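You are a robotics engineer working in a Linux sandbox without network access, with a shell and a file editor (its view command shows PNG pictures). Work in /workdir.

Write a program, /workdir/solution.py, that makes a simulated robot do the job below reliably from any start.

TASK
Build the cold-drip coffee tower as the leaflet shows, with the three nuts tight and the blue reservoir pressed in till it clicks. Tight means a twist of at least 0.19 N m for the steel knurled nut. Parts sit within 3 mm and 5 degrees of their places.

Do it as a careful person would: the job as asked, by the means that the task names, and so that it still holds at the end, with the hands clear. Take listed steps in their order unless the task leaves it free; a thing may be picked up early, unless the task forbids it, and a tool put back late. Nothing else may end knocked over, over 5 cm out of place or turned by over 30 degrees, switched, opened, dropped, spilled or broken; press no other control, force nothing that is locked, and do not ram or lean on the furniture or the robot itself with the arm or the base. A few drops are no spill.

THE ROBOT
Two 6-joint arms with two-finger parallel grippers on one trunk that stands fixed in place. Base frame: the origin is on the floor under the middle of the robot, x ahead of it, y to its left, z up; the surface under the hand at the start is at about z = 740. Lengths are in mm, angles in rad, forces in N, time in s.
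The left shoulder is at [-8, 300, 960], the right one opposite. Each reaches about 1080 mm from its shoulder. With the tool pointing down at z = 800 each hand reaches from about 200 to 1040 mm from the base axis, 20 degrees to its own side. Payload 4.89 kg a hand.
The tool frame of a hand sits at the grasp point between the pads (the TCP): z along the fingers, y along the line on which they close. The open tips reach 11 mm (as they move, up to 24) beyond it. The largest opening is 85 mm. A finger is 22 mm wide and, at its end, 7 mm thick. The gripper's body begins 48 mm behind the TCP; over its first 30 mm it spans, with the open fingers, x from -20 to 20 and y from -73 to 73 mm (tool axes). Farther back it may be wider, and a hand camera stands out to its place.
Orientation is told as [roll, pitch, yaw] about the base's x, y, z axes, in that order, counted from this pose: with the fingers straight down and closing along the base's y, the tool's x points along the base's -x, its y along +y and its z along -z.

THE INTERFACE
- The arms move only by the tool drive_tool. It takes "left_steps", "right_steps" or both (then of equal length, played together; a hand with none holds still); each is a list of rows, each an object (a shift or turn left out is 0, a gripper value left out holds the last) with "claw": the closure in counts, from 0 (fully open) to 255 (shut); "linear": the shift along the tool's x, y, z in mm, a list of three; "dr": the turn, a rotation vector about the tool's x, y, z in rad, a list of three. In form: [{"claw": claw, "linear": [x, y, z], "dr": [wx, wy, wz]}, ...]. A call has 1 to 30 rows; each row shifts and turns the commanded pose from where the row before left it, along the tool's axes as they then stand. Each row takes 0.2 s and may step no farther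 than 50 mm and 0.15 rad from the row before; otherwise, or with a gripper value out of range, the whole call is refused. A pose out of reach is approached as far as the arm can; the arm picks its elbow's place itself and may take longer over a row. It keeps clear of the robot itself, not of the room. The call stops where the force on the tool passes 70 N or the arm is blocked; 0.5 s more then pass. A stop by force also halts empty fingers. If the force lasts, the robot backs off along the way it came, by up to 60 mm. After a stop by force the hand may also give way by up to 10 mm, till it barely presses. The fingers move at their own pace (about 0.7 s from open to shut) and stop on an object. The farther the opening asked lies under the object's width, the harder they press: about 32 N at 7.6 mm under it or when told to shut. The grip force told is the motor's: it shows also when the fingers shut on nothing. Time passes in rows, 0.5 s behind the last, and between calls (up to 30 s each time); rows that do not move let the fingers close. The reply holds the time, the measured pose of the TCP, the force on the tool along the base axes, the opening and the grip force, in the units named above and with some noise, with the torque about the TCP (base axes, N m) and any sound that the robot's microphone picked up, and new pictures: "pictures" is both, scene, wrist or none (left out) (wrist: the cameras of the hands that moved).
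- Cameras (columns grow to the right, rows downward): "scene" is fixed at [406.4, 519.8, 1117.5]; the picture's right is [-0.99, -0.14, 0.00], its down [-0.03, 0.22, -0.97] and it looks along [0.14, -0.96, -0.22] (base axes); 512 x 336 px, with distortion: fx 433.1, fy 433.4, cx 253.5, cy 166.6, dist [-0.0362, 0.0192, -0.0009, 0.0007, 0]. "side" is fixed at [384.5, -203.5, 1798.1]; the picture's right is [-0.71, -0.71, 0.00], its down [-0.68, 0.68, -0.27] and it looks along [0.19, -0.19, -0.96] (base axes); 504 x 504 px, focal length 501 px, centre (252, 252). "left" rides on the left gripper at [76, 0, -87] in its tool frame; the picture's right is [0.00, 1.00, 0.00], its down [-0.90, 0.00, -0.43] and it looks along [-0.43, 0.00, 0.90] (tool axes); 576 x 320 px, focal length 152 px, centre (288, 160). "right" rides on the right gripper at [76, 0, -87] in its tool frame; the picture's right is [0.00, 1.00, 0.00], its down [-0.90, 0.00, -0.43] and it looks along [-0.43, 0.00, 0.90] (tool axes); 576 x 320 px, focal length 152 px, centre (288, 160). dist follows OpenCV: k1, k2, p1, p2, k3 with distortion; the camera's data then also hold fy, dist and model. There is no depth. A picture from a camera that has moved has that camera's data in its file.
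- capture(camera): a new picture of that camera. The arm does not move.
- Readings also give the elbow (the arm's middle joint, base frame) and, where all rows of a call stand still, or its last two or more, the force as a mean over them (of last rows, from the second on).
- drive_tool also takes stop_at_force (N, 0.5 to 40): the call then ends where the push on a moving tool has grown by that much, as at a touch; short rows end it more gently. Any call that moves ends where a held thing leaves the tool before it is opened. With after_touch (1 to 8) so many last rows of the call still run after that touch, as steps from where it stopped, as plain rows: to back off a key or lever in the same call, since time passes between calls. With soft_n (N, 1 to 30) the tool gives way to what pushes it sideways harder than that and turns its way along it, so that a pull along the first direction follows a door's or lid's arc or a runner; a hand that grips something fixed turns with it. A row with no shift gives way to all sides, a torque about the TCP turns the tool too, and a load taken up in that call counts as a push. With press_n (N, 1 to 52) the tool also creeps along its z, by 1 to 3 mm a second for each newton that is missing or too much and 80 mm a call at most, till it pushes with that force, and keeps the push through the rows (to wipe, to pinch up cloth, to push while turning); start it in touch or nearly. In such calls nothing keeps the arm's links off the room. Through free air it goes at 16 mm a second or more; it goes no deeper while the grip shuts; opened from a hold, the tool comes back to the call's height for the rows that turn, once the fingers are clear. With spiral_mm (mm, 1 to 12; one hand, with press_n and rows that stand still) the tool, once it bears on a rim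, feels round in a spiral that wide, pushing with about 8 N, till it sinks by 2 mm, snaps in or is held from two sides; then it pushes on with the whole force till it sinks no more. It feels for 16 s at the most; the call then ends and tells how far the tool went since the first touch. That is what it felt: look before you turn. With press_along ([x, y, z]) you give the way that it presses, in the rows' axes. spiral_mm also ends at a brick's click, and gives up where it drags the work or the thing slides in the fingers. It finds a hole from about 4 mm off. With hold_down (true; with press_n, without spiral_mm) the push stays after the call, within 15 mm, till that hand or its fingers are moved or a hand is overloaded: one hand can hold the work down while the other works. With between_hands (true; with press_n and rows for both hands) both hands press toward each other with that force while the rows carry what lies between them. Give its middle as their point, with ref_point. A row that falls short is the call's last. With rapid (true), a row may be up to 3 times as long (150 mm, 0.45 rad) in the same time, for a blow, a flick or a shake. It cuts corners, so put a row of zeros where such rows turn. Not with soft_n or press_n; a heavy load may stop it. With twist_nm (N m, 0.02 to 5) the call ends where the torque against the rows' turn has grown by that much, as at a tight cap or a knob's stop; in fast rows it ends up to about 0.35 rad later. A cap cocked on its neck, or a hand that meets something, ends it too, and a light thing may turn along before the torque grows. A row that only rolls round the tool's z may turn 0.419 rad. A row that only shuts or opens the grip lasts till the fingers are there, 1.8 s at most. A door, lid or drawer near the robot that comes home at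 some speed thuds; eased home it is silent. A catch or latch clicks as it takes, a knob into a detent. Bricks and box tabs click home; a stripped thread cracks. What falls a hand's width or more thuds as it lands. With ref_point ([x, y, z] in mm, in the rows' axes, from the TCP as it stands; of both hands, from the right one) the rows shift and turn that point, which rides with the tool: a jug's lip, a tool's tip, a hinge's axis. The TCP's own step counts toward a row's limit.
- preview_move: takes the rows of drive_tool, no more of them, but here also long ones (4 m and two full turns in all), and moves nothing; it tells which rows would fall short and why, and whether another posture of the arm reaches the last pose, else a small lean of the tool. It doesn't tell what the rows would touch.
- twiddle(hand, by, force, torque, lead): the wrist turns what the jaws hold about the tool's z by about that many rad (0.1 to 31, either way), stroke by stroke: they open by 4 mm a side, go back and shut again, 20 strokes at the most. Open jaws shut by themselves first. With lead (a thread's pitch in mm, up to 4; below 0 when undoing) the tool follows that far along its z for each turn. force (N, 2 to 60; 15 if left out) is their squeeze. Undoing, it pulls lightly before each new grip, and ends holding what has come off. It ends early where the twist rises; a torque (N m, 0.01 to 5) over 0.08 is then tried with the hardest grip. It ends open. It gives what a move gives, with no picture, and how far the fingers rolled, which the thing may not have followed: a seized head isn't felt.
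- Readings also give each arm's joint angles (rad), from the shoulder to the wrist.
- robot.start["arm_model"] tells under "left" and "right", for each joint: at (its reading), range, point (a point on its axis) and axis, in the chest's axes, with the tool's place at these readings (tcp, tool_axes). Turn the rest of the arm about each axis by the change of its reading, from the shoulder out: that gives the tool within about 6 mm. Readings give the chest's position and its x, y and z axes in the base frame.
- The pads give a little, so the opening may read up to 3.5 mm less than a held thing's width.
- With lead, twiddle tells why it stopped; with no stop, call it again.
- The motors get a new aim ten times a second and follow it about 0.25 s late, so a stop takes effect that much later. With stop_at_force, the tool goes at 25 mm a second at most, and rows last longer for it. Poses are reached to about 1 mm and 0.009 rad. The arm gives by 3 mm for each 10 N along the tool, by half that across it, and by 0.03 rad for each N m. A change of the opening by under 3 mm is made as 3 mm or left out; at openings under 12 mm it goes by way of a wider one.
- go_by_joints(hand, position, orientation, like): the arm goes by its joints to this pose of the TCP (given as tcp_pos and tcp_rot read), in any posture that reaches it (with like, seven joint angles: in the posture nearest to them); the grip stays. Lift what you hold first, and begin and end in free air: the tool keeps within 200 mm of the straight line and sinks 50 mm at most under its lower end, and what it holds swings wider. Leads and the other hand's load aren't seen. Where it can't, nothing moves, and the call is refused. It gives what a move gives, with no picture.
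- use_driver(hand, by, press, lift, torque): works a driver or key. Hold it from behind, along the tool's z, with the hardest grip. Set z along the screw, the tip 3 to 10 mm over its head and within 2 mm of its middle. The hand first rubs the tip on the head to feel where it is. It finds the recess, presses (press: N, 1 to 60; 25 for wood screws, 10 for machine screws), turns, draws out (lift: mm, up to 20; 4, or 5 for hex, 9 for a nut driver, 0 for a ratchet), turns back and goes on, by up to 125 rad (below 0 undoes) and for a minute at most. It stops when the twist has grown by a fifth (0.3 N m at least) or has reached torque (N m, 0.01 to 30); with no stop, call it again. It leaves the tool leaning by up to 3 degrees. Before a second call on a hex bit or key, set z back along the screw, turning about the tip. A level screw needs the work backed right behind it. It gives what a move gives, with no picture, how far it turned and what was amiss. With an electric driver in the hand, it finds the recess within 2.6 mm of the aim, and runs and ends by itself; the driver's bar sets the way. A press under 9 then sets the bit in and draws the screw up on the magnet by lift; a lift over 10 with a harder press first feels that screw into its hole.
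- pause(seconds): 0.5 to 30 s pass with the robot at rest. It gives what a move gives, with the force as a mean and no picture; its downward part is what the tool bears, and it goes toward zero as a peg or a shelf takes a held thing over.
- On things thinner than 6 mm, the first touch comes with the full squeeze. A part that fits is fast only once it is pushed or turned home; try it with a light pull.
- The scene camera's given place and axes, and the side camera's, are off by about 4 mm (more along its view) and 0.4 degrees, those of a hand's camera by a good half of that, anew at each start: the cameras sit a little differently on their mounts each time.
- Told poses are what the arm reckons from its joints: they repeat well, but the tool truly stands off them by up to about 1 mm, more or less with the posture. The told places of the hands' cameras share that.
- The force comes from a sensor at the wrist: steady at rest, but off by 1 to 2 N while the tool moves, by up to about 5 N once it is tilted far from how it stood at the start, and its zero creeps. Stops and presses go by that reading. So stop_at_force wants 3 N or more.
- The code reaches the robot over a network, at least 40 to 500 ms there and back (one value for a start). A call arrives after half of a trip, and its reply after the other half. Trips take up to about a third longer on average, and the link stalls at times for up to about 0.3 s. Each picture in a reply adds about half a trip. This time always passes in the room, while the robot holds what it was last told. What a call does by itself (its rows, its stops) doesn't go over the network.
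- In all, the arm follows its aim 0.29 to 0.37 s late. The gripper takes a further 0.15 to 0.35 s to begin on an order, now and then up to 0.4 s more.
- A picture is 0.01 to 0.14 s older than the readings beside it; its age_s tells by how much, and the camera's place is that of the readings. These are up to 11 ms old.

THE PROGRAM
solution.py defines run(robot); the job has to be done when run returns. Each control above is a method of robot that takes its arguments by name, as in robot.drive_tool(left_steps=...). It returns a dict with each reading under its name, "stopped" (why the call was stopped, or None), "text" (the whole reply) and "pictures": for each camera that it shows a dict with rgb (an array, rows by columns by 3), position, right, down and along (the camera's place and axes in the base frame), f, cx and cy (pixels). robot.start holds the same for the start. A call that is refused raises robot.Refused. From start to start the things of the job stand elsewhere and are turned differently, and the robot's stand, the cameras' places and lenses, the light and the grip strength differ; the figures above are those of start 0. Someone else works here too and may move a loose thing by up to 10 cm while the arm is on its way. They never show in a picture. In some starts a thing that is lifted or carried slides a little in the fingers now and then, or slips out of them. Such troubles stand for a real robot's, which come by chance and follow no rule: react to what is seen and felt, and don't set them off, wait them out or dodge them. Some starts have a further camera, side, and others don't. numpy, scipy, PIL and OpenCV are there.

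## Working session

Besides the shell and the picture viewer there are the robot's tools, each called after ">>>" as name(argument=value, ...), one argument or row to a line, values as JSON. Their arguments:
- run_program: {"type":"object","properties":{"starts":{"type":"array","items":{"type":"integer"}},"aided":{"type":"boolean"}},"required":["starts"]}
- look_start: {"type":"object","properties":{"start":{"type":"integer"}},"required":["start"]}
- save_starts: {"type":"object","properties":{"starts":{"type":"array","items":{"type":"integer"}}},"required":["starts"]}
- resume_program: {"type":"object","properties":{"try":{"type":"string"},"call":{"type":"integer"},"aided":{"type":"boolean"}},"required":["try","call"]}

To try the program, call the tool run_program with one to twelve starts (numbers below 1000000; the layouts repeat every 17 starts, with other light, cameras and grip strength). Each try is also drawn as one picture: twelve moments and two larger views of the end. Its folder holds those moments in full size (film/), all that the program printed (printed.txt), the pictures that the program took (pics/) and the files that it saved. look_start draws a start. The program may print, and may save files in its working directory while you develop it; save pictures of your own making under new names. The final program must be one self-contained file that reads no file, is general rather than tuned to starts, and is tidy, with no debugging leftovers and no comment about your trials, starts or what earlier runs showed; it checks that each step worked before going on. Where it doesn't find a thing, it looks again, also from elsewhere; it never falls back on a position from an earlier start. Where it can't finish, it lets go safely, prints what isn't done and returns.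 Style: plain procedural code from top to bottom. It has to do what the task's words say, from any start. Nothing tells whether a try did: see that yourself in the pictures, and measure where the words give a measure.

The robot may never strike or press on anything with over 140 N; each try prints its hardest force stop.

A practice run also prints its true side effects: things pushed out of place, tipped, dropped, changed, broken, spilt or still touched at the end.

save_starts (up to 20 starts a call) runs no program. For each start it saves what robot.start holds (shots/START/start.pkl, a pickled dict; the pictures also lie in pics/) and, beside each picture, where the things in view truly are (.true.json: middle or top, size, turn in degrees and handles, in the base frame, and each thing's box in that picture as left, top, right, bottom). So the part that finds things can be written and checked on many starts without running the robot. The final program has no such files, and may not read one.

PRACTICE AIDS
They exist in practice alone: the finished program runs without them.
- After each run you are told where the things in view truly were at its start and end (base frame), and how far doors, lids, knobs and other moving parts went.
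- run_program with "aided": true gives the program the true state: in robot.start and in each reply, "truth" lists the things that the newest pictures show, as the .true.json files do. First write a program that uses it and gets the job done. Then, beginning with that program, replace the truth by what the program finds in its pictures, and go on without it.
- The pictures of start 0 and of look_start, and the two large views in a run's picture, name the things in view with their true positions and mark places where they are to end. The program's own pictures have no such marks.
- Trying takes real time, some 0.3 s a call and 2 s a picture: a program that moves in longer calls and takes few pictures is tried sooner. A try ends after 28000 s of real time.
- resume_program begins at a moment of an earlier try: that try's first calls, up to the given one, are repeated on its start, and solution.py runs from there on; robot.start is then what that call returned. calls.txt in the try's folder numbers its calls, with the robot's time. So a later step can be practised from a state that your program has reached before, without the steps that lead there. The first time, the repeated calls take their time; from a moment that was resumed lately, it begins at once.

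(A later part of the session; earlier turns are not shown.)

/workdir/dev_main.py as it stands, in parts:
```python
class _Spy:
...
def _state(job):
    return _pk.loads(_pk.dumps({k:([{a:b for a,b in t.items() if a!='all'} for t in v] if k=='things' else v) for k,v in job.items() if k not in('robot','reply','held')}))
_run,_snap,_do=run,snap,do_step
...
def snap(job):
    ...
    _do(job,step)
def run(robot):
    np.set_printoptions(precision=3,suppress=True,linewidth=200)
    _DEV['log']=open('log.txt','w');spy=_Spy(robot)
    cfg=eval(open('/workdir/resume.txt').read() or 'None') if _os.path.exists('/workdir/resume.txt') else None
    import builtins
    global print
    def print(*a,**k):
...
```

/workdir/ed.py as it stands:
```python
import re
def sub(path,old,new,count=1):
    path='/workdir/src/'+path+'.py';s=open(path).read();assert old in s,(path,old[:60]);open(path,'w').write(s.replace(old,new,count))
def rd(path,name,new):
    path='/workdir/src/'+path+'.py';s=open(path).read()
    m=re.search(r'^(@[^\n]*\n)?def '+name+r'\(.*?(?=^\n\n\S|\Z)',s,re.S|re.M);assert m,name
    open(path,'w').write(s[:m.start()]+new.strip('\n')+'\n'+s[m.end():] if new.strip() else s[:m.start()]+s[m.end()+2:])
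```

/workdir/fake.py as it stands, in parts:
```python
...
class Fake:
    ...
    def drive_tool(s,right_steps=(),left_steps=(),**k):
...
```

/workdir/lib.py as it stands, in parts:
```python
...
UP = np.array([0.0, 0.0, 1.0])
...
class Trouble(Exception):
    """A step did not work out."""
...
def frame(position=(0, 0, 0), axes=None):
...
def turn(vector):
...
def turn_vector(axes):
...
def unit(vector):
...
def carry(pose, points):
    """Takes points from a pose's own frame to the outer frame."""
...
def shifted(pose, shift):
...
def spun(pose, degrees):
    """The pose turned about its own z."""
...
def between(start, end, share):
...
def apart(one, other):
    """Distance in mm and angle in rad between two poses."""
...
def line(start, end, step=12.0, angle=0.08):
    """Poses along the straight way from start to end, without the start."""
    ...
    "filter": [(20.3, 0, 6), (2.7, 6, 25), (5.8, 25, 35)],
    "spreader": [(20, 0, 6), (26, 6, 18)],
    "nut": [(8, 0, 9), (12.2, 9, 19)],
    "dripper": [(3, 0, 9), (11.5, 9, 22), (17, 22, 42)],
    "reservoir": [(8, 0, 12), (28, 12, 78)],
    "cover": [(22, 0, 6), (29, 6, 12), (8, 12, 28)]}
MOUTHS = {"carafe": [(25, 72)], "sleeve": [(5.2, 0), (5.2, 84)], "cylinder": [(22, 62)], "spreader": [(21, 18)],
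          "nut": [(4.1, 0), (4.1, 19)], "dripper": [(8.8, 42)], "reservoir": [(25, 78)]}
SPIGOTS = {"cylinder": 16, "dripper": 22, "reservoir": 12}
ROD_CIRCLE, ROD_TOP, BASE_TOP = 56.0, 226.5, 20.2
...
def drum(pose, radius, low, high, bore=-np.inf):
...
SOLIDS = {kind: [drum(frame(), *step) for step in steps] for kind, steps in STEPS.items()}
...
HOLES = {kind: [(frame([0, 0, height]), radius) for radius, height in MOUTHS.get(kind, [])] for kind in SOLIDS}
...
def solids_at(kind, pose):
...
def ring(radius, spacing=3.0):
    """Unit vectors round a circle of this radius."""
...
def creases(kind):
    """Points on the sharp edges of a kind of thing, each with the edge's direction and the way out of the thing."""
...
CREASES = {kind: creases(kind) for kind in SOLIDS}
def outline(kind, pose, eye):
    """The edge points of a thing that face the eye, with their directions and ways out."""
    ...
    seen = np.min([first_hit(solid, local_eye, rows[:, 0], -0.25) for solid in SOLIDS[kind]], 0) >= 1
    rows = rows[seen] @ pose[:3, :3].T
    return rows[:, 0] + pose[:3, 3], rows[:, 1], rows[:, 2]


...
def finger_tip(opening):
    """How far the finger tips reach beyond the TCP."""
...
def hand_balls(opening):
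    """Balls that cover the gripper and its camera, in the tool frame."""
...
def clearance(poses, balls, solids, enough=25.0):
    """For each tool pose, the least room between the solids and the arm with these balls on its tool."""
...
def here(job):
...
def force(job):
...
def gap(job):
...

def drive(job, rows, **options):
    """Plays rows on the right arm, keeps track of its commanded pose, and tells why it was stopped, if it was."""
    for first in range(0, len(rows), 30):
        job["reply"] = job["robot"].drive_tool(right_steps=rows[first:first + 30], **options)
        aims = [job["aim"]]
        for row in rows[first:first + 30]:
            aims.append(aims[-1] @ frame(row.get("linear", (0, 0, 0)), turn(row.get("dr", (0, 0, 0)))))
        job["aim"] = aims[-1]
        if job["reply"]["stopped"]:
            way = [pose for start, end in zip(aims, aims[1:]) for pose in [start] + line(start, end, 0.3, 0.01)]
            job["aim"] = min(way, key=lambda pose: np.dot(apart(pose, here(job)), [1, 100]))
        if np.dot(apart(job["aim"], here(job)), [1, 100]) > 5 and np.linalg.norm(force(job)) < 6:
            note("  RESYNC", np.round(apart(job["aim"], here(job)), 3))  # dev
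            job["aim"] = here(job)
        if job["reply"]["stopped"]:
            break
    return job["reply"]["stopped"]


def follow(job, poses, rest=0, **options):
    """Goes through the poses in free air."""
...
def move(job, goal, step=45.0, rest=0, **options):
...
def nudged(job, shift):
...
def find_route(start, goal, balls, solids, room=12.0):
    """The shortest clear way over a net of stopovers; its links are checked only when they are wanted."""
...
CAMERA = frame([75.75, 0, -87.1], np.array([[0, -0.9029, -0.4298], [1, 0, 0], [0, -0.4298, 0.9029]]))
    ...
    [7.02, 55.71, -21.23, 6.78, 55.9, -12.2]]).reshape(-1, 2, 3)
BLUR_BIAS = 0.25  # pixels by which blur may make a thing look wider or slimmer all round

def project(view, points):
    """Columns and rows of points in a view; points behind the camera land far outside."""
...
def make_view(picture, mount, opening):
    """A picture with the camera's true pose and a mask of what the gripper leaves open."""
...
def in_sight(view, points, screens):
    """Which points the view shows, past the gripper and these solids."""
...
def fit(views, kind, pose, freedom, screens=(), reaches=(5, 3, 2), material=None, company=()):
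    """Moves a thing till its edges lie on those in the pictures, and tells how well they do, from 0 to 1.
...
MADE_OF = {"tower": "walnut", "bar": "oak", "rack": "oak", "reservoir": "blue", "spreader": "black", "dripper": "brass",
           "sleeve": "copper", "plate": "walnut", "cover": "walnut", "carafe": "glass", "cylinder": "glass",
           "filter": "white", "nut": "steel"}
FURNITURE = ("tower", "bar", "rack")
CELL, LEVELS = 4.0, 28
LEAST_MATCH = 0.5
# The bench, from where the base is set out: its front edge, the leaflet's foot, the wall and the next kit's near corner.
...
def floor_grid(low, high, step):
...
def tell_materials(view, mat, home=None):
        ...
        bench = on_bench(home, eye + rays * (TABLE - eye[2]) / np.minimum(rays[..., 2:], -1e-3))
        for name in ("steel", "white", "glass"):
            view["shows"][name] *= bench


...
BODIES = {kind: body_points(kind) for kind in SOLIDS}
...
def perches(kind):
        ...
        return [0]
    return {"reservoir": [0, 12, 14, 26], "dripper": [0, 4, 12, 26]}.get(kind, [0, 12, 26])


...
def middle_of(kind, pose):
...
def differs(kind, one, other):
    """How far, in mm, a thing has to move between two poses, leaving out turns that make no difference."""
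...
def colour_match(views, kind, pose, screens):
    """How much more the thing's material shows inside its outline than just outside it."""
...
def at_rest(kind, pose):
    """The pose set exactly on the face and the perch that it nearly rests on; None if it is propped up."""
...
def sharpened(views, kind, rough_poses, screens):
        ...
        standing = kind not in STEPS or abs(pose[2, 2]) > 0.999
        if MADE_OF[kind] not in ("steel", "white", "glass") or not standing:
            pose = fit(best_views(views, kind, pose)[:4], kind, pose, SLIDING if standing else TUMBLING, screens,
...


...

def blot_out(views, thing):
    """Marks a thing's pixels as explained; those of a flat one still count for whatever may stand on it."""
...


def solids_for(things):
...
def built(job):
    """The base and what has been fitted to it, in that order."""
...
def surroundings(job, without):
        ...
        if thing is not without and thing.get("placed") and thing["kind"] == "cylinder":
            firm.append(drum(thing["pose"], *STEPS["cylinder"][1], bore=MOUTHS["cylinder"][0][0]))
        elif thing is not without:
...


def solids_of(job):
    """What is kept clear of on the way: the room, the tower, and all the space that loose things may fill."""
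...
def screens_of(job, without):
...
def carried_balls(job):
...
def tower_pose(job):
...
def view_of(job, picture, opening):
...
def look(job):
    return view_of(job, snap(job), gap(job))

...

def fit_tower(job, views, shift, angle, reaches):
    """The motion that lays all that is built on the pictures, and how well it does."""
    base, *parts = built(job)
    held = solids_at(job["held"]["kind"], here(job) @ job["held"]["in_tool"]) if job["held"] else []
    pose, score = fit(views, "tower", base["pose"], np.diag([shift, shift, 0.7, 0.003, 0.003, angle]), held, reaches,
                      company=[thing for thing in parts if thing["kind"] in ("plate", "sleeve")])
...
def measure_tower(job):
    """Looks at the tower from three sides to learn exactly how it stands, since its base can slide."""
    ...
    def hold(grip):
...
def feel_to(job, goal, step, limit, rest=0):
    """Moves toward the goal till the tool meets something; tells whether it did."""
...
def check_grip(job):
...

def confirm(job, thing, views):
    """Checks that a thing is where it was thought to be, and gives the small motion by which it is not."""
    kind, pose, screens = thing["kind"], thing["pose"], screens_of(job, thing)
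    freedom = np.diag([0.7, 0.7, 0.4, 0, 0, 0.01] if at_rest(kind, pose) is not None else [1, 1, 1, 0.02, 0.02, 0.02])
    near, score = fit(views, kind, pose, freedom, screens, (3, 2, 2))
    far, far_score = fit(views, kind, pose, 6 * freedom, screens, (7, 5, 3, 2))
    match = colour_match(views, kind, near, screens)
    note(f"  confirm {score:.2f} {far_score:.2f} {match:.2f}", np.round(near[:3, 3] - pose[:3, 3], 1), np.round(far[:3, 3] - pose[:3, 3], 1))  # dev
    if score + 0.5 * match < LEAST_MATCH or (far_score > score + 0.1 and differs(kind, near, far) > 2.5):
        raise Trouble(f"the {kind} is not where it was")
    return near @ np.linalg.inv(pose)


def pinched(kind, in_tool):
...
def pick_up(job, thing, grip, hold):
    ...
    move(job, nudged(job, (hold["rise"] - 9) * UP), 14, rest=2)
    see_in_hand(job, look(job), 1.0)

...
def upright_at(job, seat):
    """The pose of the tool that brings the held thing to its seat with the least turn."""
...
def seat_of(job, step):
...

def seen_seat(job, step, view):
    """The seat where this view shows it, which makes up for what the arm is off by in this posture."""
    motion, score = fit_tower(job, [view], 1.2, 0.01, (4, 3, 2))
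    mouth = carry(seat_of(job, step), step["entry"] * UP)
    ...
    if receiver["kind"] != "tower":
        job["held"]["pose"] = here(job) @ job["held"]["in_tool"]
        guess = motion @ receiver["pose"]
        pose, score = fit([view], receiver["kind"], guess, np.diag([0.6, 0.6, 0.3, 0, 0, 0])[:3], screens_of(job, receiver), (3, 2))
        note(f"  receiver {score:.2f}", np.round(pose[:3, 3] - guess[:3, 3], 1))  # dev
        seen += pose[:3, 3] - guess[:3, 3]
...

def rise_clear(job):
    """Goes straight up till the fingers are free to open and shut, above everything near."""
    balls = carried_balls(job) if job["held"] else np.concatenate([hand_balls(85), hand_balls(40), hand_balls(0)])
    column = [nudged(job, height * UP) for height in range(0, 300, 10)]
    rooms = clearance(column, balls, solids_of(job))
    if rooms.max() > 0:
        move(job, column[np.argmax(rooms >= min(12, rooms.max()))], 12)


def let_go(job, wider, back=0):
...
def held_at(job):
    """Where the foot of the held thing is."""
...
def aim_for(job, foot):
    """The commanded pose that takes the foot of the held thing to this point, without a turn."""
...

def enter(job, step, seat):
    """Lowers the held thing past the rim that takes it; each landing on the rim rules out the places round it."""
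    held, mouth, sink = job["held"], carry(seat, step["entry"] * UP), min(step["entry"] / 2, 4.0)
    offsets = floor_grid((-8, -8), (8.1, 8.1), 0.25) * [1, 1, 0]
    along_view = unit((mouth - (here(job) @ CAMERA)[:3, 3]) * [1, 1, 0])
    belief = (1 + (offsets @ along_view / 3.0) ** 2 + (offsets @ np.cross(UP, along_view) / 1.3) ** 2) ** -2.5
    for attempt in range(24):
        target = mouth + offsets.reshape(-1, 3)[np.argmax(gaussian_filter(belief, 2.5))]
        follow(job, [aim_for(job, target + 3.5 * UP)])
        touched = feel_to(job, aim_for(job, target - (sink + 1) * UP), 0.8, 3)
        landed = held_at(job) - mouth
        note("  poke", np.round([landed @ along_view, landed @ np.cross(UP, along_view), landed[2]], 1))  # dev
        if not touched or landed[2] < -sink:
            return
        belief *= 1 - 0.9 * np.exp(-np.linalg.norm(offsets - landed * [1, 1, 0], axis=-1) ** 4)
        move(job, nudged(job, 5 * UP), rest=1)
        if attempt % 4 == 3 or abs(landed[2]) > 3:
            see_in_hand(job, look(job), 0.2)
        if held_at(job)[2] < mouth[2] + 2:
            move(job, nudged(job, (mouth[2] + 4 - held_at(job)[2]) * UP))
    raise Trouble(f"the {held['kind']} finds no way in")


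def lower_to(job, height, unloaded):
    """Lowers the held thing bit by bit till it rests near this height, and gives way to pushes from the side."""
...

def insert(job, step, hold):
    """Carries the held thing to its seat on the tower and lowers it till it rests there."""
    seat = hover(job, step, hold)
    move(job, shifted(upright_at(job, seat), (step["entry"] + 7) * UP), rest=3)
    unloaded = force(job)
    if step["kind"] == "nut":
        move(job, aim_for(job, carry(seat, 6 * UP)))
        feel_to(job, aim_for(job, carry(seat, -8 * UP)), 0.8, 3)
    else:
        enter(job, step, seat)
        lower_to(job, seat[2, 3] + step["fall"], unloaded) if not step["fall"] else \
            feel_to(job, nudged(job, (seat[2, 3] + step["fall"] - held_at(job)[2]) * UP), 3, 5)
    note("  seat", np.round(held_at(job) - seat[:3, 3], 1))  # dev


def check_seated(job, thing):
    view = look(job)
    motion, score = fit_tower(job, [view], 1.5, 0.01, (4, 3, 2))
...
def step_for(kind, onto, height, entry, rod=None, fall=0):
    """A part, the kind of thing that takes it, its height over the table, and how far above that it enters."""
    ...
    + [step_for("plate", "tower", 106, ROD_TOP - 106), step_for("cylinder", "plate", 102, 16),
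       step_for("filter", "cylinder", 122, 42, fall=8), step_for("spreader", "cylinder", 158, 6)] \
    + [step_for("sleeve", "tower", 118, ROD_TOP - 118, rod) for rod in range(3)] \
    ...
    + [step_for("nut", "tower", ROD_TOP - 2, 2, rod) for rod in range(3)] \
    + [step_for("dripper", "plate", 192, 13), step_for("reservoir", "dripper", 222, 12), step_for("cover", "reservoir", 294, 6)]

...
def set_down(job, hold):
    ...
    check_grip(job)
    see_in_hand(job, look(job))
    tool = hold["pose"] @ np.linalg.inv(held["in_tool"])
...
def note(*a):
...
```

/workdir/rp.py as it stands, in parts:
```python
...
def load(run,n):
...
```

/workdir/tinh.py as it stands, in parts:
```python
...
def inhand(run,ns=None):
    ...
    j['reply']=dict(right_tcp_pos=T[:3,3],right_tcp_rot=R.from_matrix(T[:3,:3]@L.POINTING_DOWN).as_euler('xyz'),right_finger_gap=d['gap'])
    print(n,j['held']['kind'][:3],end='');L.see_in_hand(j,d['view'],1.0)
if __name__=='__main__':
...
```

>>> resume_program(
  try="014_start12",
  call=349,
  aided=true,
)

```text
start 12: the program ran to its end; ended at 654 s after 5 calls; force stops 0; side effects: tower plate is still touched; picture: runs/015_start12/film.png
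truly, at the start (base frame, mm): coffee carafe middle [424.0, -251.0, 776.0], turned 4.0 degrees; copper sleeve middle [510.0, -429.0, 794.0], turned -97.0 degrees; copper sleeve middle [503.0, -476.0, 794.0], turned -97.0 degrees; copper sleeve middle [497.0, -523.0, 794.0], turned -97.0 degrees; three-armed plate middle [896.0, -202.0, 746.0], turned -90.0 degrees; copper sleeve middle [564.0, -437.0, 794.0], turned -97.0 degrees; copper sleeve middle [558.0, -483.0, 794.0], turned -97.0 degrees; copper sleeve middle [552.0, -530.0, 794.0], turned -97.0 degrees; three-armed plate middle [903.0, -364.0, 746.0], turned -93.0 degrees; grounds cylinder middle [584.0, -268.0, 771.0], turned 151.0 degrees; white stone filter middle [559.0, -360.0, 757.0], turned -33.0 degrees; black drip spreader middle [712.0, -526.0, 749.0], turned -22.0 degrees; brass dripper middle [685.0, -350.0, 761.0], turned 171.0 degrees; walnut reservoir cover middle [702.0, -443.0, 754.0], turned -85.0 degrees; steel knurled nut middle [916.0, -530.0, 749.0], turned -137.0 degrees; steel knurled nut middle [433.0, -340.0, 749.0], turned 148.0 degrees
truly, at the end (base frame, mm): coffee carafe middle [732.0, -195.0, 790.0], turned 5.0 degrees; copper sleeve middle [509.0, -431.0, 794.0], turned -98.0 degrees; copper sleeve middle [503.0, -477.0, 794.0], turned -98.0 degrees; copper sleeve middle [705.0, -243.0, 804.0], turned -29.0 degrees; three-armed plate middle [913.0, -139.0, 746.0], turned -88.0 degrees; copper sleeve middle [789.0, -195.0, 804.0], turned -79.0 degrees; copper sleeve middle [557.0, -485.0, 794.0], turned -98.0 degrees; copper sleeve middle [704.0, -146.0, 804.0], turned -39.0 degrees; three-armed plate middle [746.0, -195.0, 961.0], turned -90.0 degrees; grounds cylinder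 middle [584.0, -268.0, 771.0], turned 151.0 degrees; white stone filter middle [559.0, -360.0, 757.0], turned -33.0 degrees; black drip spreader middle [712.0, -526.0, 749.0], turned -22.0 degrees; brass dripper middle [685.0, -350.0, 761.0], turned 171.0 degrees; walnut reservoir cover middle [702.0, -443.0, 754.0], turned -85.0 degrees; steel knurled nut middle [916.0, -530.0, 749.0], turned -137.0 degrees; steel knurled nut middle [433.0, -340.0, 749.0], turned 148.0 degrees
None [765.5, -79.3, 1086.9] [ 765.56043619  -78.39597203 1087.06201212]
```

```bash
cd /workdir && python3 - <<'EOF'
import cv2,numpy as np
a=cv2.imread('runs/015_start12/peek_left.png')[30:230,178:398];b=cv2.imread('runs/015_start12/peek_scene.png')
cv2.imwrite('v/a.png',np.hstack([cv2.convertScaleAbs(cv2.resize(a,None,fx=3,fy=3,interpolation=2),alpha=1.5),cv2.resize(b[60:260,150:370],None,fx=3,fy=3,interpolation=2)]))
EOF
```

```text
(no output)
```

View /workdir/v/a.png

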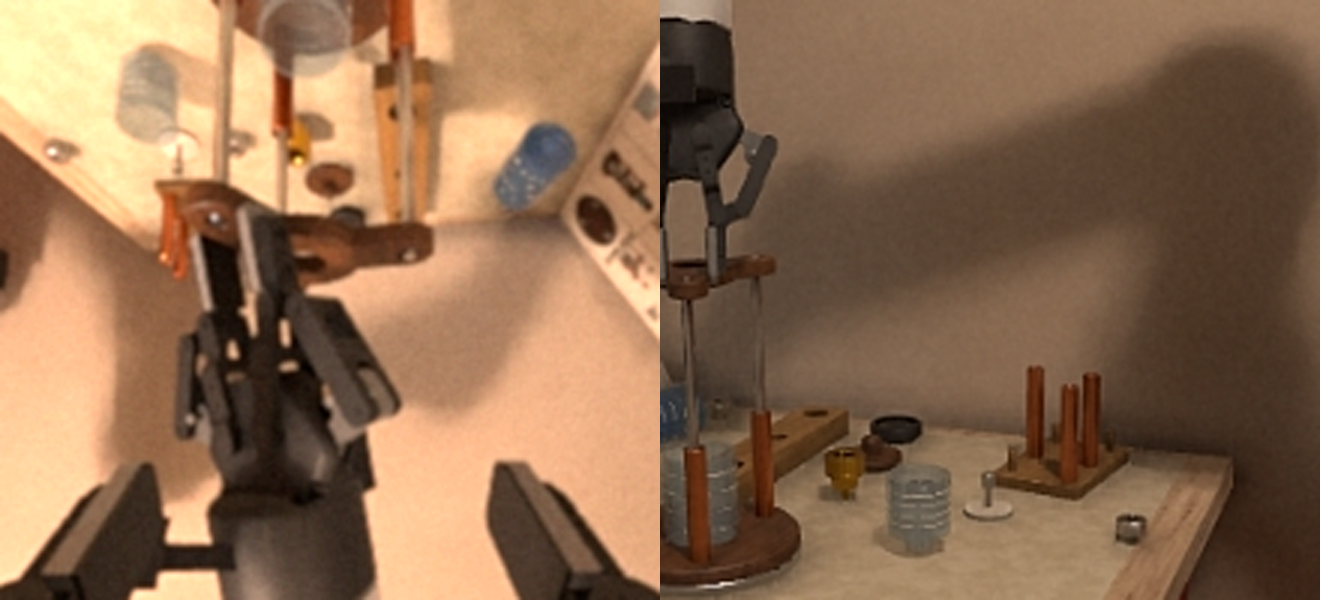

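```bash
cd /workdir && grep -v "poke\|pic \|in hand\|  down" runs/014_start7/log.txt | sed -n '/step 1 /,/step 4 /p' | cut -c1-110 | sed 's/  */ /g' | grep -A9 '!!' | head -24; cat > dims2.py <<'EOF'
from rp import *
import glob
from lib import frame,drum,UP
def setk(kind,steps,mouths):
    L.SOLIDS[kind]=[drum(frame(),*s) for s in steps];L.HOLES[kind]=[(frame([0,0,h]),r) for r,h in mouths];L.CREASES[kind]=L.creases(kind)
def cases(kind,runs):
    C=[]
    for run in runs:
        V=[];P=None
        for f in sorted(glob.glob(f'runs/{run}/p*.pkl'))[12:]:
            d=pickle.load(open(f,'rb'));j=d['state'];T=[i for i,t in enumerate(j['things']) if t['kind']==kind and not t.get('placed') and i!=d['held']]
            if not T: continue
            t=j['things'][T[0]]
            if P is not None and np.linalg.norm(t['pose'][:3,3]-P[:3,3])>4: continue
            v=L.make_view(d['pic'],j['mount'],d['gap']);b=L.carry(t['pose'],L.BODIES[kind][0])
            dist=np.linalg.norm(v['pose'][:3,3]-b.mean(0))
            if dist<300 and L.in_sight(v,b,[]).mean()>.9: V.append((dist,len(V),v));P=t['pose'];S=L.solids_for([o for o in j['things'] if o is not t and o['kind'] in('tower','bar','rack')])
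        if len(V)>2: C.append(([v for _,_,v in sorted(V)[:5]],P,S))
    return C
def scan(kind,p,mk,C,step=.4):
    def sc(p):
        setk(kind,*mk(p));return np.mean([L.fit(V,kind,P,np.diag([2,2,.2,0,0,0])[:3],S,(2,2))[1] for V,P,S in C])
    p=np.array(p,float);print(kind,len(C),round(sc(p),3))
    for it in range(2):
        for i in range(len(p)):
            ds=np.arange(-3,4)*step*(1.5 if it==0 else .7);v=np.array([sc(p+np.eye(len(p))[i]*d) for d in ds]);w=np.exp((v-v.max())/.004);p[i]+=(w@ds)/w.sum()
    print(p,round(sc(p),3))
if __name__=='__main__':
    L.BLUR_BIAS=0.1
    R=['014_start12','014_start7','014_start9','014_start15','012_start12','012_start7']
    if sys.argv[1]=='a':
        scan('cylinder',[25,16,62,22,11.5],lambda p:([(p[4],0,p[1]),(p[0],p[1],p[2])],[(p[3],p[2])]),cases('cylinder',R))
        scan('nut',[8,9,12.2,19,4.1],lambda p:([(p[0],0,p[1]),(p[2],p[1],p[3])],[(p[4],p[3])]),cases('nut',R))
    else:
        scan('spreader',[20,6,26,18,21],lambda p:([(p[0],0,p[1]),(p[2],p[1],p[3])],[(p[4],p[3])]),cases('spreader',R))
        scan('dripper',[3,9,11.5,22,17,42,8.8],lambda p:([(p[0],0,p[1]),(p[2],p[1],p[3]),(p[4],p[3],p[5])],[(p[6],p[5])]),cases('dripper',R))
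        scan('cover',[22,6,29,12,8,28],lambda p:([(p[0],0,p[1]),(p[2],p[1],p[3]),(p[4],p[3],p[5])],[]),cases('cover',R))
EOF
python3 dims2.py a & python3 dims2.py b; wait
```

```text
!! sleeve: the sleeve finds no way in
 feel [-2.2 -1.9 5.7] [-1.1 -1. 1.3] stopped in row
 opened 28.8 [-1.05 -0.74 0.8 ]
search bar1.27 rac0.99 res1.18t90 spr1.16 dri1.12 sle1.09 sle1.08 sle0.98 pla1.27 pla1.20 cov1.25 cyl0.95 fil1
sleeve final 38 10/8 [ 361. -619. 752.] t=396
 confirm 0.67 0.68 0.83 [-0.1 -0.3 0. ] [-0.2 -1.6 -1.2]
 confirm 0.64 0.66 0.83 [-0.1 -0.5 0.1] [-0.1 -2.6 -2.1]
 grip gap 16.0 of 16 [-1.17 1.22 1.27]
 tower 0.64 [-0.6 -0.8 0.7] [ 0.001 -0. -0.001]
 feel [-1.8 -2.1 5.4] [-1.7 -0.3 1.4] stopped in row
--
!! sleeve: the sleeve finds no way in
 RESYNC [4.79 0.004]
 feel [-4.6 -1.4 6.2] [-2.1 0.2 1. ] stopped in row
 opened 28.5 [-2.46 0.38 0.81]
search bar1.27 rac0.99 res1.18t90 spr1.16 dri1.12 sle1.08 sle0.98 pla1.27 pla1.20 cov1.25 cyl0.95 fil1.07 nut1
sleeve final 38 10/8 [ 469. -336. 740.] t=572
 confirm 0.78 0.77 0.89 [ 0.2 -0.6 0.1] [ 1. -1.4 -0.8]
 confirm 0.79 0.80 0.94 [ 0.3 -0.6 0.2] [ 0.7 -1.1 -0.1]
 grip gap 14.8 of 16 [-2.38 0.91 1.06]
 tower 0.65 [0.1 0.9 0.1] [-0. 0.001 0.001]
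cylinder 6 0.408
[25.34 16.21 62.13 24.48 11.22] 0.5
nut 6 0.61
[ 7.07  8.91 11.91 18.68  4.01] 0.638
spreader 5 0.571
[19.32  7.26 25.48 18.1  20.9 ] 0.602
dripper 6 0.546
[ 1.66 11.11  9.89 23.93 16.5  40.89  8.87] 0.68
cover 5 0.637
[21.29  6.87 28.36 11.84  8.49 26.79] 0.696
```

```bash
cd /workdir && python3 - <<'EOF'
import json,glob
for s in (16,3,5,2):
    print(s,[(t['name'][-8:],t['foot_top_z'],t['size']) for t in json.load(open(glob.glob(f'/workdir/shots/{s}/pics/*scene.true.json')[0]))['things'] if 'dripper' in t['name'] or 'cylinder' in t['name']])
EOF
python3 - <<'EOF'
import sys;sys.path.insert(0,'/workdir')
from ed import *
sub('05_parts','"spreader": [(20, 0, 6), (26, 6, 18)]','"spreader": [(20, 0, 6.5), (26, 6.5, 18)]')
sub('05_parts','"nut": [(8, 0, 9), (12.2, 9, 19)]','"nut": [(7.5, 0, 9), (12.3, 9, 19)]')
sub('05_parts','[(3, 0, 9), (11.5, 9, 22), (17, 22, 42)]','[(2.3, 0, 11), (10.5, 11, 23.5), (17, 23.5, 41.5)]')
sub('05_parts','[(22, 0, 6), (29, 6, 12), (8, 12, 28)]','[(22, 0, 6.5), (29, 6.5, 12), (8.8, 12, 27.5)]')
sub('05_parts','''MOUTHS = {"carafe": [(25, 72)], "sleeve": [(5.2, 0), (5.2, 84)], "cylinder": [(22, 62)], "spreader": [(21, 18)],
          "nut": [(4.1, 0), (4.1, 19)], "dripper": [(8.8, 42)], "reservoir": [(25, 78)]}''','''MOUTHS = {"sleeve": [(5.0, 0), (5.0, 84)], "spreader": [(20.7, 18)], "nut": [(3.8, 0), (3.8, 19)], "dripper": [(8.6, 41.5)],
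          "reservoir": [(25, 78)]}
CYLINDER_BORE = 22.0''')
sub('05_parts','"dripper": 22,','"dripper": 23.5,')
sub('40_world','bore=MOUTHS["cylinder"][0][0]','bore=CYLINDER_BORE')
sub('05_parts','''    rows = rows[seen] @ pose[:3, :3].T
''','''    for place, radius in HOLES[kind] if kind == "plate" else ():
        rim = rows[:, 0] - place[:3, 3]
        far_face = rim + (local_eye - rows[:, 0]) * 12 / max(abs(local_eye[2] - place[2, 3]), 12)
        seen |= (np.linalg.norm(rim, axis=1) < radius + 0.1) & (np.linalg.norm(far_face[:, :2], axis=1) < radius - 0.5)
    rows = rows[seen] @ pose[:3, :3].T
''')
sub('30_see','BLUR_BIAS = 0.25  # pixels by which blur may make a thing look wider or slimmer all round','BLUR_BIAS = 0.35  # pixels by which blur may make a thing look wider or slimmer all round')
rd('20_move','drive','''
def drive(job, rows, **options):
    """Plays rows on the right arm and tells why it was stopped, if it was.

    The commanded pose is never told, so it is reckoned along, and drawn toward the measured one the farther it goes."""
    for first in range(0, len(rows), 30):
        job["reply"] = job["robot"].drive_tool(right_steps=rows[first:first + 30], **options)
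        aims = [job["aim"]]
        for row in rows[first:first + 30]:
            aims.append(aims[-1] @ frame(row.get("linear", (0, 0, 0)), turn(row.get("dr", (0, 0, 0)))))
        if job["reply"]["stopped"]:
            way = [pose for start, end in zip(aims, aims[1:]) for pose in [start] + line(start, end, 0.3, 0.01)]
            aims.append(min(way, key=lambda pose: np.dot(apart(pose, here(job)), [1, 100])))
        gone, off = np.dot(apart(aims[0], aims[-1]), [1, 100]), np.dot(apart(aims[-1], here(job)), [1, 100])
        job["aim"] = between(aims[-1], here(job), 1.0 if off > 3 else min(0.3 * (gone > 0.01) + gone / 200, 0.8))
        if job["reply"]["stopped"]:
            break
    return job["reply"]["stopped"]
''')
rd('25_route','travel','''
def way_up(pose, balls, solids):
    """The pose straight above this one where there first is room; the pose itself if rising does not help."""
    column = [shifted(pose, height * UP) for height in range(0, 300, 10)]
    rooms = clearance(column, balls, solids, 13)
    top = np.argmax(rooms > 12)
    return column[top] if rooms[:top + 1].min() > min(rooms[0], 3) - 1.5 else pose


def travel(job, goal, rest=0):
    """Goes to the goal round everything that is known to stand in the way."""
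    balls, solids = carried_balls(job), solids_of(job)
    start, end = way_up(job["aim"], balls, solids), way_up(goal, balls, solids)
    legs = find_route(start, end, balls, solids)
    if legs is None:
        raise Trouble("no clear way")
    legs = [line(job["aim"], start, 20)] * (start is not job["aim"]) + legs + [line(end, goal, 15)]
    follow(job, [pose for leg in legs for pose in leg + leg[-1:]][:-1], rest)
''')
sub('25_route','return column[top] if rooms','return column[top] if top and rooms')
sub('25_route','[line(end, goal, 15)]\n','[line(end, goal, 15)] * (end is not goal)\n')
rd('35_find','blot_out','''
def covered_by(view, kind, pose):
    """The pixels of a view that a thing takes up."""
    covered = np.zeros_like(view["open"])
    for solid in solids_at(kind, pose):
        section = ring(12) if solid["round"] else np.array([[1, 1, 0], [1, -1, 0], [-1, -1, 0], [-1, 1, 0]])
        corners = np.concatenate([section - UP, section + UP]) * (solid["half"] + 1.5)
        pixels = project(view, carry(solid["pose"], corners))
        if pixels.max() < 5000:
            cv2.fillConvexPoly(covered, cv2.convexHull(np.round(pixels).astype(np.int32)), 1)
    return covered


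def blot_out(views, thing):
    """Marks a thing's pixels as explained; those of a flat one still count for whatever may stand on it."""
    kind = thing["kind"]
    for view in views:
        rest = 1 - covered_by(view, kind, thing["pose"])
        if kind in FURNITURE or kind == "plate":
            for material in {MADE_OF[kind], "walnut"} | ({"steel"} if kind != "plate" else set()):
                view["shows"][material] = view["shows"][material] * rest
        else:
            view["free"] = view["free"] * rest
''')
sub('35_find','FURNITURE = ("tower", "bar", "rack")\n','FURNITURE = ("tower", "bar", "rack")\nPALE = ("steel", "white", "glass")\n')
sub('35_find','for name in ("steel", "white", "glass"):','for name in PALE:')
sub('35_find','not in ("steel", "white", "glass") or','not in PALE or')
sub('45_look','''    held = solids_at(job["held"]["kind"], here(job) @ job["held"]["in_tool"]) if job["held"] else []
''','''    views = [past_load(job, view) for view in views]
''')
sub('45_look','0.003, angle]), held, reaches,','0.003, angle]), (), reaches,')
sub('45_look','''def fit_tower(''','''def past_load(job, view):
    """The view without the part that the held thing takes up."""
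    if not job["held"]:
        return view
    pose = view["pose"] @ np.linalg.inv(job["mount"]) @ job["held"]["in_tool"]
    return dict(view, open=view["open"] * (1 - covered_by(view, job["held"]["kind"], pose)))


def fit_tower(''')
rd('60_act','confirm','''
def confirm(job, thing, views):
    """Checks that the newest view shows a thing where it was thought to be; gives the small motion by which it is off."""
    kind, pose, screens = thing["kind"], thing["pose"], screens_of(job, thing)
    freedom = np.diag([0.7, 0.7, 0.4, 0, 0, 0.01] if at_rest(kind, pose) is not None else [1, 1, 1, 0.02, 0.02, 0.02])
    near, score = fit(views[-1:], kind, pose, freedom, screens, (3, 2, 2))
    far, far_score = fit(views[-1:], kind, pose, 6 * freedom, screens, (7, 5, 3, 2))
    match = colour_match(views[-1:], kind, near, screens)
    note(f"  confirm {score:.2f} {far_score:.2f} {match:.2f}", np.round(near[:3, 3] - pose[:3, 3], 1), *[np.round(far[:3, 3] - pose[:3, 3], 1)] * int(far_score > score + 0.05))  # dev
    if score + 0.5 * match < LEAST_MATCH or (far_score > score + 0.14 and differs(kind, near, far) > 3.5):
        raise Trouble(f"the {kind} is not where it was")
    return fit(views, kind, pose, freedom, screens, (3, 2, 2))[0] @ np.linalg.inv(pose)
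''')
rd('60_act','see_in_hand','''
def see_in_hand(job, views, doubt=0.4):
    """Corrects how the held thing sits between the fingers, where it may have slid or swung."""
    check_grip(job)
    held, tool = job["held"], here(job)
    kind, pose, (x, y, z) = held["kind"], tool @ held["in_tool"], tool[:3, :3].T
    pads, views = carry(tool, [0, 0, finger_tip(gap(job)) - 8]), [dict(view, pose=tool @ job["mount"]) for view in views]

    def fitted(guess, shift, angle, reaches, slide=np.zeros(3)):
        lever = pads - middle_of(kind, guess)
        freedom = [np.r_[way, 0, 0, 0] for way in (shift * x, 0.15 * y, shift * z, slide)] \\
            + [np.r_[np.cross(lever, axis), axis] for axis in (angle * y, 0.002 * x, 0.002 * z)]
        result, score = fit(views, kind, guess, np.array(freedom), (), reaches)
        return result, score + (0 if MADE_OF[kind] in PALE else 0.3 * colour_match(views, kind, result, []))

    swing = 0.015 if kind == "sleeve" else 0.005
    steady, score = fitted(pose, 0.6 * doubt, swing * doubt, (3, 2, 2))
    ways = [unit(way - y * (way @ y)) for way in [-UP] + [sign * pose[:3, 2] for sign in (-1, 1) if pose[2, 2] < 0.9]]
    rivals = [fitted(shifted(pose, length * way), 0.5, 1.5 * swing, (3, 2, 2), 1.5 * way) for way in ways for length in range(2, 21, 3)] \\
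        + [fitted(frame(pads, turn(angle * y)) @ shifted(pose, -pads), 0.7, 0.05, (5, 3, 2)) for angle in (-0.3, -0.12, 0, 0.12, 0.3)]
    slid, slid_score = max(rivals, key=lambda result: result[1])
    note(f"  in hand {score:.2f} {slid_score:.2f}", np.round(steady[:3, 3] - pose[:3, 3], 1), *([np.round(slid[:3, 3] - pose[:3, 3], 1), np.round(turn_vector(slid[:3, :3] @ pose[:3, :3].T) @ y, 3)] * int(slid_score > score + 0.05)))  # dev
    held["in_tool"] = np.linalg.inv(tool) @ (slid if slid_score > score + 0.1 else steady)
''')
sub('60_act','see_in_hand(job, look(job), 1.0)','see_in_hand(job, [look(job)], 1.0)')
sub('70_run','see_in_hand(job, look(job))','see_in_hand(job, [look(job)])')
sub('60_act','def seen_seat(job, step, view):\n    """The seat where this view shows it','def seen_seat(job, step, views):\n    """The seat where these views show it')
sub('60_act','fit_tower(job, [view], 1.2, 0.01','fit_tower(job, views, 1.2, 0.01')
sub('60_act','''        job["held"]["pose"] = here(job) @ job["held"]["in_tool"]
        guess = motion @ receiver["pose"]
        pose, score = fit([view], receiver["kind"], guess, np.diag([0.6, 0.6, 0.3, 0, 0, 0])[:3], screens_of(job, receiver), (3, 2))
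''','''        guess, screens = motion @ receiver["pose"], solids_for(thing for thing in built(job) if thing is not receiver)
        pose, score = fit([past_load(job, view) for view in views], receiver["kind"], guess, np.diag([0.7, 0.7, 0.4, 0, 0, 0]), screens, (3, 2))
''')
rd('60_act','rise_clear','''
def rise_clear(job):
    """Goes straight up till the fingers are free to open and shut, above everything near."""
    balls = carried_balls(job) if job["held"] else np.concatenate([hand_balls(85), hand_balls(40), hand_balls(0)])
    column = [nudged(job, height * UP) for height in range(0, 300, 10)]
    rooms = clearance(column, balls, solids_of(job))
    if rooms.max() > 0:
        move(job, column[np.argmax(rooms >= min(12, rooms.max()))], 12)
''')
rd('60_act','enter','''
def enter(job, step, seat):
    """Lowers the held thing past the rim that takes it; each landing on the rim rules out the places round it."""
    held, mouth, sink = job["held"], carry(seat, step["entry"] * UP), min(step["entry"] / 2, 4.0)
    offsets = floor_grid((-8, -8), (8.1, 8.1), 0.25) * [1, 1, 0]
    along_view = unit((mouth - (here(job) @ CAMERA)[:3, 3]) * [1, 1, 0])
    belief = (1 + (offsets @ along_view / 3.0) ** 2 + (offsets @ np.cross(UP, along_view) / 1.6) ** 2) ** -2.5
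    for attempt in range(24):
        offset = offsets.reshape(-1, 3)[np.argmax(gaussian_filter(belief, 2.5))]
        follow(job, [aim_for(job, [*(mouth + offset)[:2], held_at(job)[2]])])
        touched = feel_to(job, aim_for(job, mouth + offset - (sink + 1.5) * UP), 0.8, 3)
        landed = held_at(job) - mouth
        note("  poke", np.round([landed @ along_view, landed @ np.cross(UP, along_view), landed[2]], 1))  # dev
        if not touched or landed[2] < -sink:
            return
        for place, doubt in ((landed * [1, 1, 0], 0.85), (offset, 0.4)):
            belief *= 1 - doubt * np.exp(-np.linalg.norm(offsets - place, axis=-1) ** 4)
        if landed[2] > 3:
            held["in_tool"] = np.linalg.inv(here(job)) @ shifted(here(job) @ held["in_tool"], -landed[2] * UP)
        move(job, nudged(job, max(3.5 - landed[2], 3.5) * UP), rest=1)
        if attempt % 4 == 3 or landed[2] > 3:
            see_in_hand(job, [look(job)], 0.2)
    raise Trouble(f"the {held['kind']} finds no way in")
''')
rd('60_act','lower_to','''
def lower_to(job, step, seat, unloaded):
    """Lowers the held thing bit by bit till it rests; it gives way to pushes from the side, and is wiggled where it catches."""
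    wiggles, caught = 0, None
    while wiggles < 14:
        left = held_at(job)[2] - seat[2, 3]
        quick = left > 7 and not wiggles
        touched = feel_to(job, nudged(job, -(min(left - 4, 25) if quick else min(left + 6, 12)) * UP), 3 if quick else 1, 4.5, rest=2)
        if touched:
            drive(job, [{}] * 2)
        push, now = (force(job) - unloaded) * [1, 1, 0], held_at(job)[2] - seat[2, 3]
        note(f"  down {now:.1f}" + "T" * touched, *[np.round(push[:2], 1)] * int(np.linalg.norm(push) > 0.8))  # dev
        if now < -5 or (touched and now < (2.5 if wiggles < 4 else min(step["entry"] - 3, 12)) and np.linalg.norm(push) < 2.5):
            return
        if not touched or not wiggles or now < caught[1] - 2:
            wiggles, caught = 0, (job["aim"], now)
        if np.linalg.norm(push) > 0.8:
            move(job, nudged(job, unit(push) * min(0.35 * np.linalg.norm(push), 1.2)))
            caught = (job["aim"], now)
        if touched:
            wiggles += 1
            foot, side = held_at(job), spun(frame(), 137 * wiggles)[:3, 0] * (0.5 + 0.04 * wiggles)
            twist = turn(0.008 * (wiggles % 3 - 1) * (wiggles > 4) * (step["kind"] == "plate") * UP)
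            follow(job, [nudged(job, 2 * UP), frame(foot + side + 2 * UP, twist) @ shifted(caught[0], -foot)])
    raise Trouble(f"the {step['kind']} does not go down")
''')
rd('60_act','hover','''
def aside(job, tool):
    """A pose beside this one from which much of the tower shows past the hand and its load."""
    poses = [shifted(tool, 60 * way + height * UP) for way in ring(0) for height in (0, 30)]
    view, counts = past_load(job, job["view"]), []
    for pose, room in zip(poses, clearance(poses, carried_balls(job), solids_of(job))):
        eye = pose @ job["mount"]
        points = outline("tower", tower_pose(job), eye[:3, 3])[0]
        counts.append((room > 13) * in_sight(dict(view, pose=eye), points, []).sum() / np.linalg.norm(eye[:3, 3] - points.mean(0)))
    return poses[np.argmax(counts)] if max(counts) else tool


def hover(job, step, hold):
    """Brings the held thing over its seat, and gives that seat as it is seen from there."""
    turned = np.linalg.inv(hold["seat"]) @ hold["pose"]
    for _ in range(2):
        seat = seat_of(job, step)
        travel(job, aside(job, shifted(seat @ turned @ job["held"]["grip"]["tool"], hold["rise"] * UP)), rest=2)
        views = [look(job)]
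        see_in_hand(job, views)
        seat = seen_seat(job, step, views)
        if seat is not None:
            tool = upright_at(job, seat @ turned)
            travel(job, shifted(tool, hold["rise"] * UP))
            if feel_to(job, shifted(tool, (step["entry"] + 14) * UP), 5, 6, rest=2):
                raise Trouble("something is in the way to the seat")
            views.append(look(job))
            see_in_hand(job, views)
            seat = seen_seat(job, step, views)
        if seat is not None:
            return seat @ turned
        rise_clear(job)
        measure_tower(job)
    raise Trouble("the tower is not seen where it should be")
''')
rd('60_act','insert','''
def insert(job, step, hold):
    """Carries the held thing to its seat on the tower and lowers it till it rests there."""
    seat = hover(job, step, hold)
    tool = upright_at(job, seat)
    move(job, shifted(tool, (held_at(job)[2] - seat[2, 3]) * UP), rest=3)
    unloaded = force(job)
    if step["kind"] == "nut":
        feel_to(job, aim_for(job, carry(seat, -8 * UP)), 0.8, 3)
    else:
        enter(job, step, seat)
        if step["fall"]:
            feel_to(job, nudged(job, (seat[2, 3] + step["fall"] - held_at(job)[2]) * UP), 3, 5)
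        else:
            lower_to(job, step, seat, unloaded)
    note("  seat", np.round(held_at(job) - seat[:3, 3], 1))  # dev
''')
sub('45_look','''    return view_of(job, snap(job), gap(job))''','''    job["view"] = view_of(job, snap(job), gap(job))
    return job["view"]''')
sub('70_run','"plate", 192, 13)','"plate", 190.5, 12.5)')
sub('70_run','"dripper", 222, 12), step_for("cover", "reservoir", 294, 6)','"dripper", 220.5, 12), step_for("cover", "reservoir", 292, 6.5)')
sub('70_run','"cylinder", 158, 6)','"cylinder", 157.5, 6.5)')
EOF
sed -i "s/if k not in('robot','reply','held')/if k not in('robot','reply','held','view')/" dev_main.py
python3 - <<'EOF'
s=open('/workdir/dev_main.py').read()
s=s.replace("def run(robot):\n    np.set","def run(robot):\n    try: _run2(robot)\n    except BaseException as e:\n        import traceback;note('CRASH',traceback.format_exc()[-900:]);print('CRASH',repr(e)[:150])\ndef _run2(robot):\n    np.set")
open('/workdir/dev_main.py','w').write(s)
s=open('/workdir/tinh.py').read()
s=s.replace("L.see_in_hand(j,d['view'],1.0)","L.see_in_hand(j,[d['view']],1.0)")
s=s[:s.index("if __name__")]+'''if __name__=='__main__':
  for a in sys.argv[1:]:
    r,*n=a.split(':');inhand(r,[int(x) for x in n[0].split(',')] if n else None)
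'''
open('/workdir/tinh.py','w').write(s)
EOF
./mk dev_main.py; python3 tinh.py 014_start15:14,15,16,20,25,38,39,43,44,45,52,53,54 012_start12:14,15,32,33,73,74,78,79,84,85 014_start12:14,62,63,64 014_start7:14,15,74,75,90,91 | sed 's/  */ /g; s/in hand//' | tr '\n' ';'
```

```text
16 [('cylinder', [740.0, 802.0], [50.0, 50.0, 62.0]), (' dripper', [742.0, 784.0], [34.0, 34.0, 42.0])]
3 [('cylinder', [750.0, 812.0], [50.0, 50.0, 62.0]), (' dripper', [740.0, 782.0], [34.0, 34.0, 42.0])]
5 [('cylinder', [752.0, 814.0], [50.0, 50.0, 62.0]), (' dripper', [740.0, 782.0], [34.0, 34.0, 42.0])]
2 [('cylinder', [740.0, 802.0], [50.0, 50.0, 62.0]), (' dripper', [733.0, 781.0], [34.0, 34.0, 42.0])]
14 car  0.61 0.62 [ 0.3 -0. -0.4];15 car  0.57 0.57 [ 0.3 -0.1 -0.1];16 car  0.66 0.67 [ 0.2 -0. -0.3];20 sle  1.06 1.12 [-0.3 0.1 -0.5] [ 0. -0.5 -1.2] -0.006;25 sle  1.14 1.17 [ 0.1 -0.6 -0.5];38 pla  0.78 0.77 [ 0.2 0.1 -0.3];39 pla  0.58 0.58 [0.4 0.6 0.1];43 cyl  0.25 0.55 [-0.4 0. -0.1] [ 0.2 -0. -3.5] -0.004;44 cyl  0.40 0.64 [-0.4 -0. -0. ] [ 0.5 -0. -6.2] -0.001;45 cyl  0.35 0.52 [ 0.1 -0. -0.2] [ 2.2 -0. -1.4] -0.079;52 cyl  0.56 0.57 [ 0.3 0. -0.1];53 cyl  0.60 0.71 [ 0.1 -0. -0.2] [ 3. -0. -0.1] -0.101;54 cyl  0.62 0.72 [ 0.2 -0. -0.1] [ 3.2 -0. 0. ] -0.102;14 car  0.62 0.65 [ 0.4 -0. -0. ];15 car  0.62 0.62 [ 0.3 -0. 0.2];32 sle  0.83 1.13 [-0.1 -0.1 0.1] [ -0.2 0.7 -10. ] 0.009;33 sle  0.93 1.11 [-0.1 -0.1 -0.6] [ -1.9 -0.1 -10.5] 0.025;73 pla  0.82 0.86 [-0. 0.2 0.3];74 pla  0.49 0.54 [ 0. 0. -0.8] [-0. -0. -1.7] 0.037;78 cyl  0.54 0.57 [ 0. -0. 0.2];79 cyl  0.67 0.78 [-0.2 -0. -0. ] [2.3 0. 0.4] -0.096;84 fil  0.61 0.62 [-0.2 0.1 -0.1];85 fil  0.60 0.63 [0.4 0. 0.2];14 car  0.62 0.64 [ 0.5 -0. -0. ];62 pla  0.76 0.83 [-0.2 0.2 0.5] [-0.2 0.2 1.2] -0.03;63 pla  0.53 0.57 [-0.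 0. 0.7];64 pla  0.89 0.89 [0. 0.2 0.5];14 car  0.38 0.57 [ 0.1 -0. -0. ] [ 0.2 -0.1 -13.6] -0.001;15 car  0.61 0.61 [-0.2 -0.1 -0.1];74 pla  0.80 0.85 [-0.1 -0.2 0.3];75 pla  0.85 0.88 [-0.1 0. 0.4];90 pla  0.82 0.87 [ 0.1 -0.1 0.6] [ 0.1 -0.2 1.7] -0.049;91 pla  0.58 0.60 [ 0. -0.1 0.5];
```

```bash
cd /workdir && python3 - <<'EOF'
import sys;sys.path.insert(0,'/workdir')
from ed import *
sub('05_parts','[(2.3, 0, 11), (10.5, 11, 23.5), (17, 23.5, 41.5)]','[(2.3, 0, 11), (10.5, 11, 24), (17, 24, 41.5)]')
sub('05_parts','"dripper": 23.5,','"dripper": 24,')
sub('35_find','"dripper": [0, 4, 12, 26]','"dripper": [0, 2, 12, 26]')
sub('70_run','"plate", 190.5, 12.5)','"plate", 190, 13)')
sub('70_run','"dripper", 220.5, 12), step_for("cover", "reservoir", 292, 6.5)','"dripper", 220, 12), step_for("cover", "reservoir", 291.5, 6.5)')
sub('60_act','''for length in range(2, 21, 3)] \\
        + [fitted(frame(pads, turn(angle * y)) @ shifted(pose, -pads), 0.7, 0.05, (5, 3, 2)) for angle in (-0.3, -0.12, 0, 0.12, 0.3)]
''','''for length in range(2, 21, 3)]
    for angle in (-0.3, -0.12, 0, 0.12, 0.3):
        swung, swung_score = fitted(frame(pads, turn(angle * y)) @ shifted(pose, -pads), 0.7, 0.05, (5, 3, 2))
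        rivals.append((swung, swung_score - 0.1 * (MADE_OF[kind] in PALE)))
''')
EOF
./mk dev_main.py
```

```text
(no output)
```

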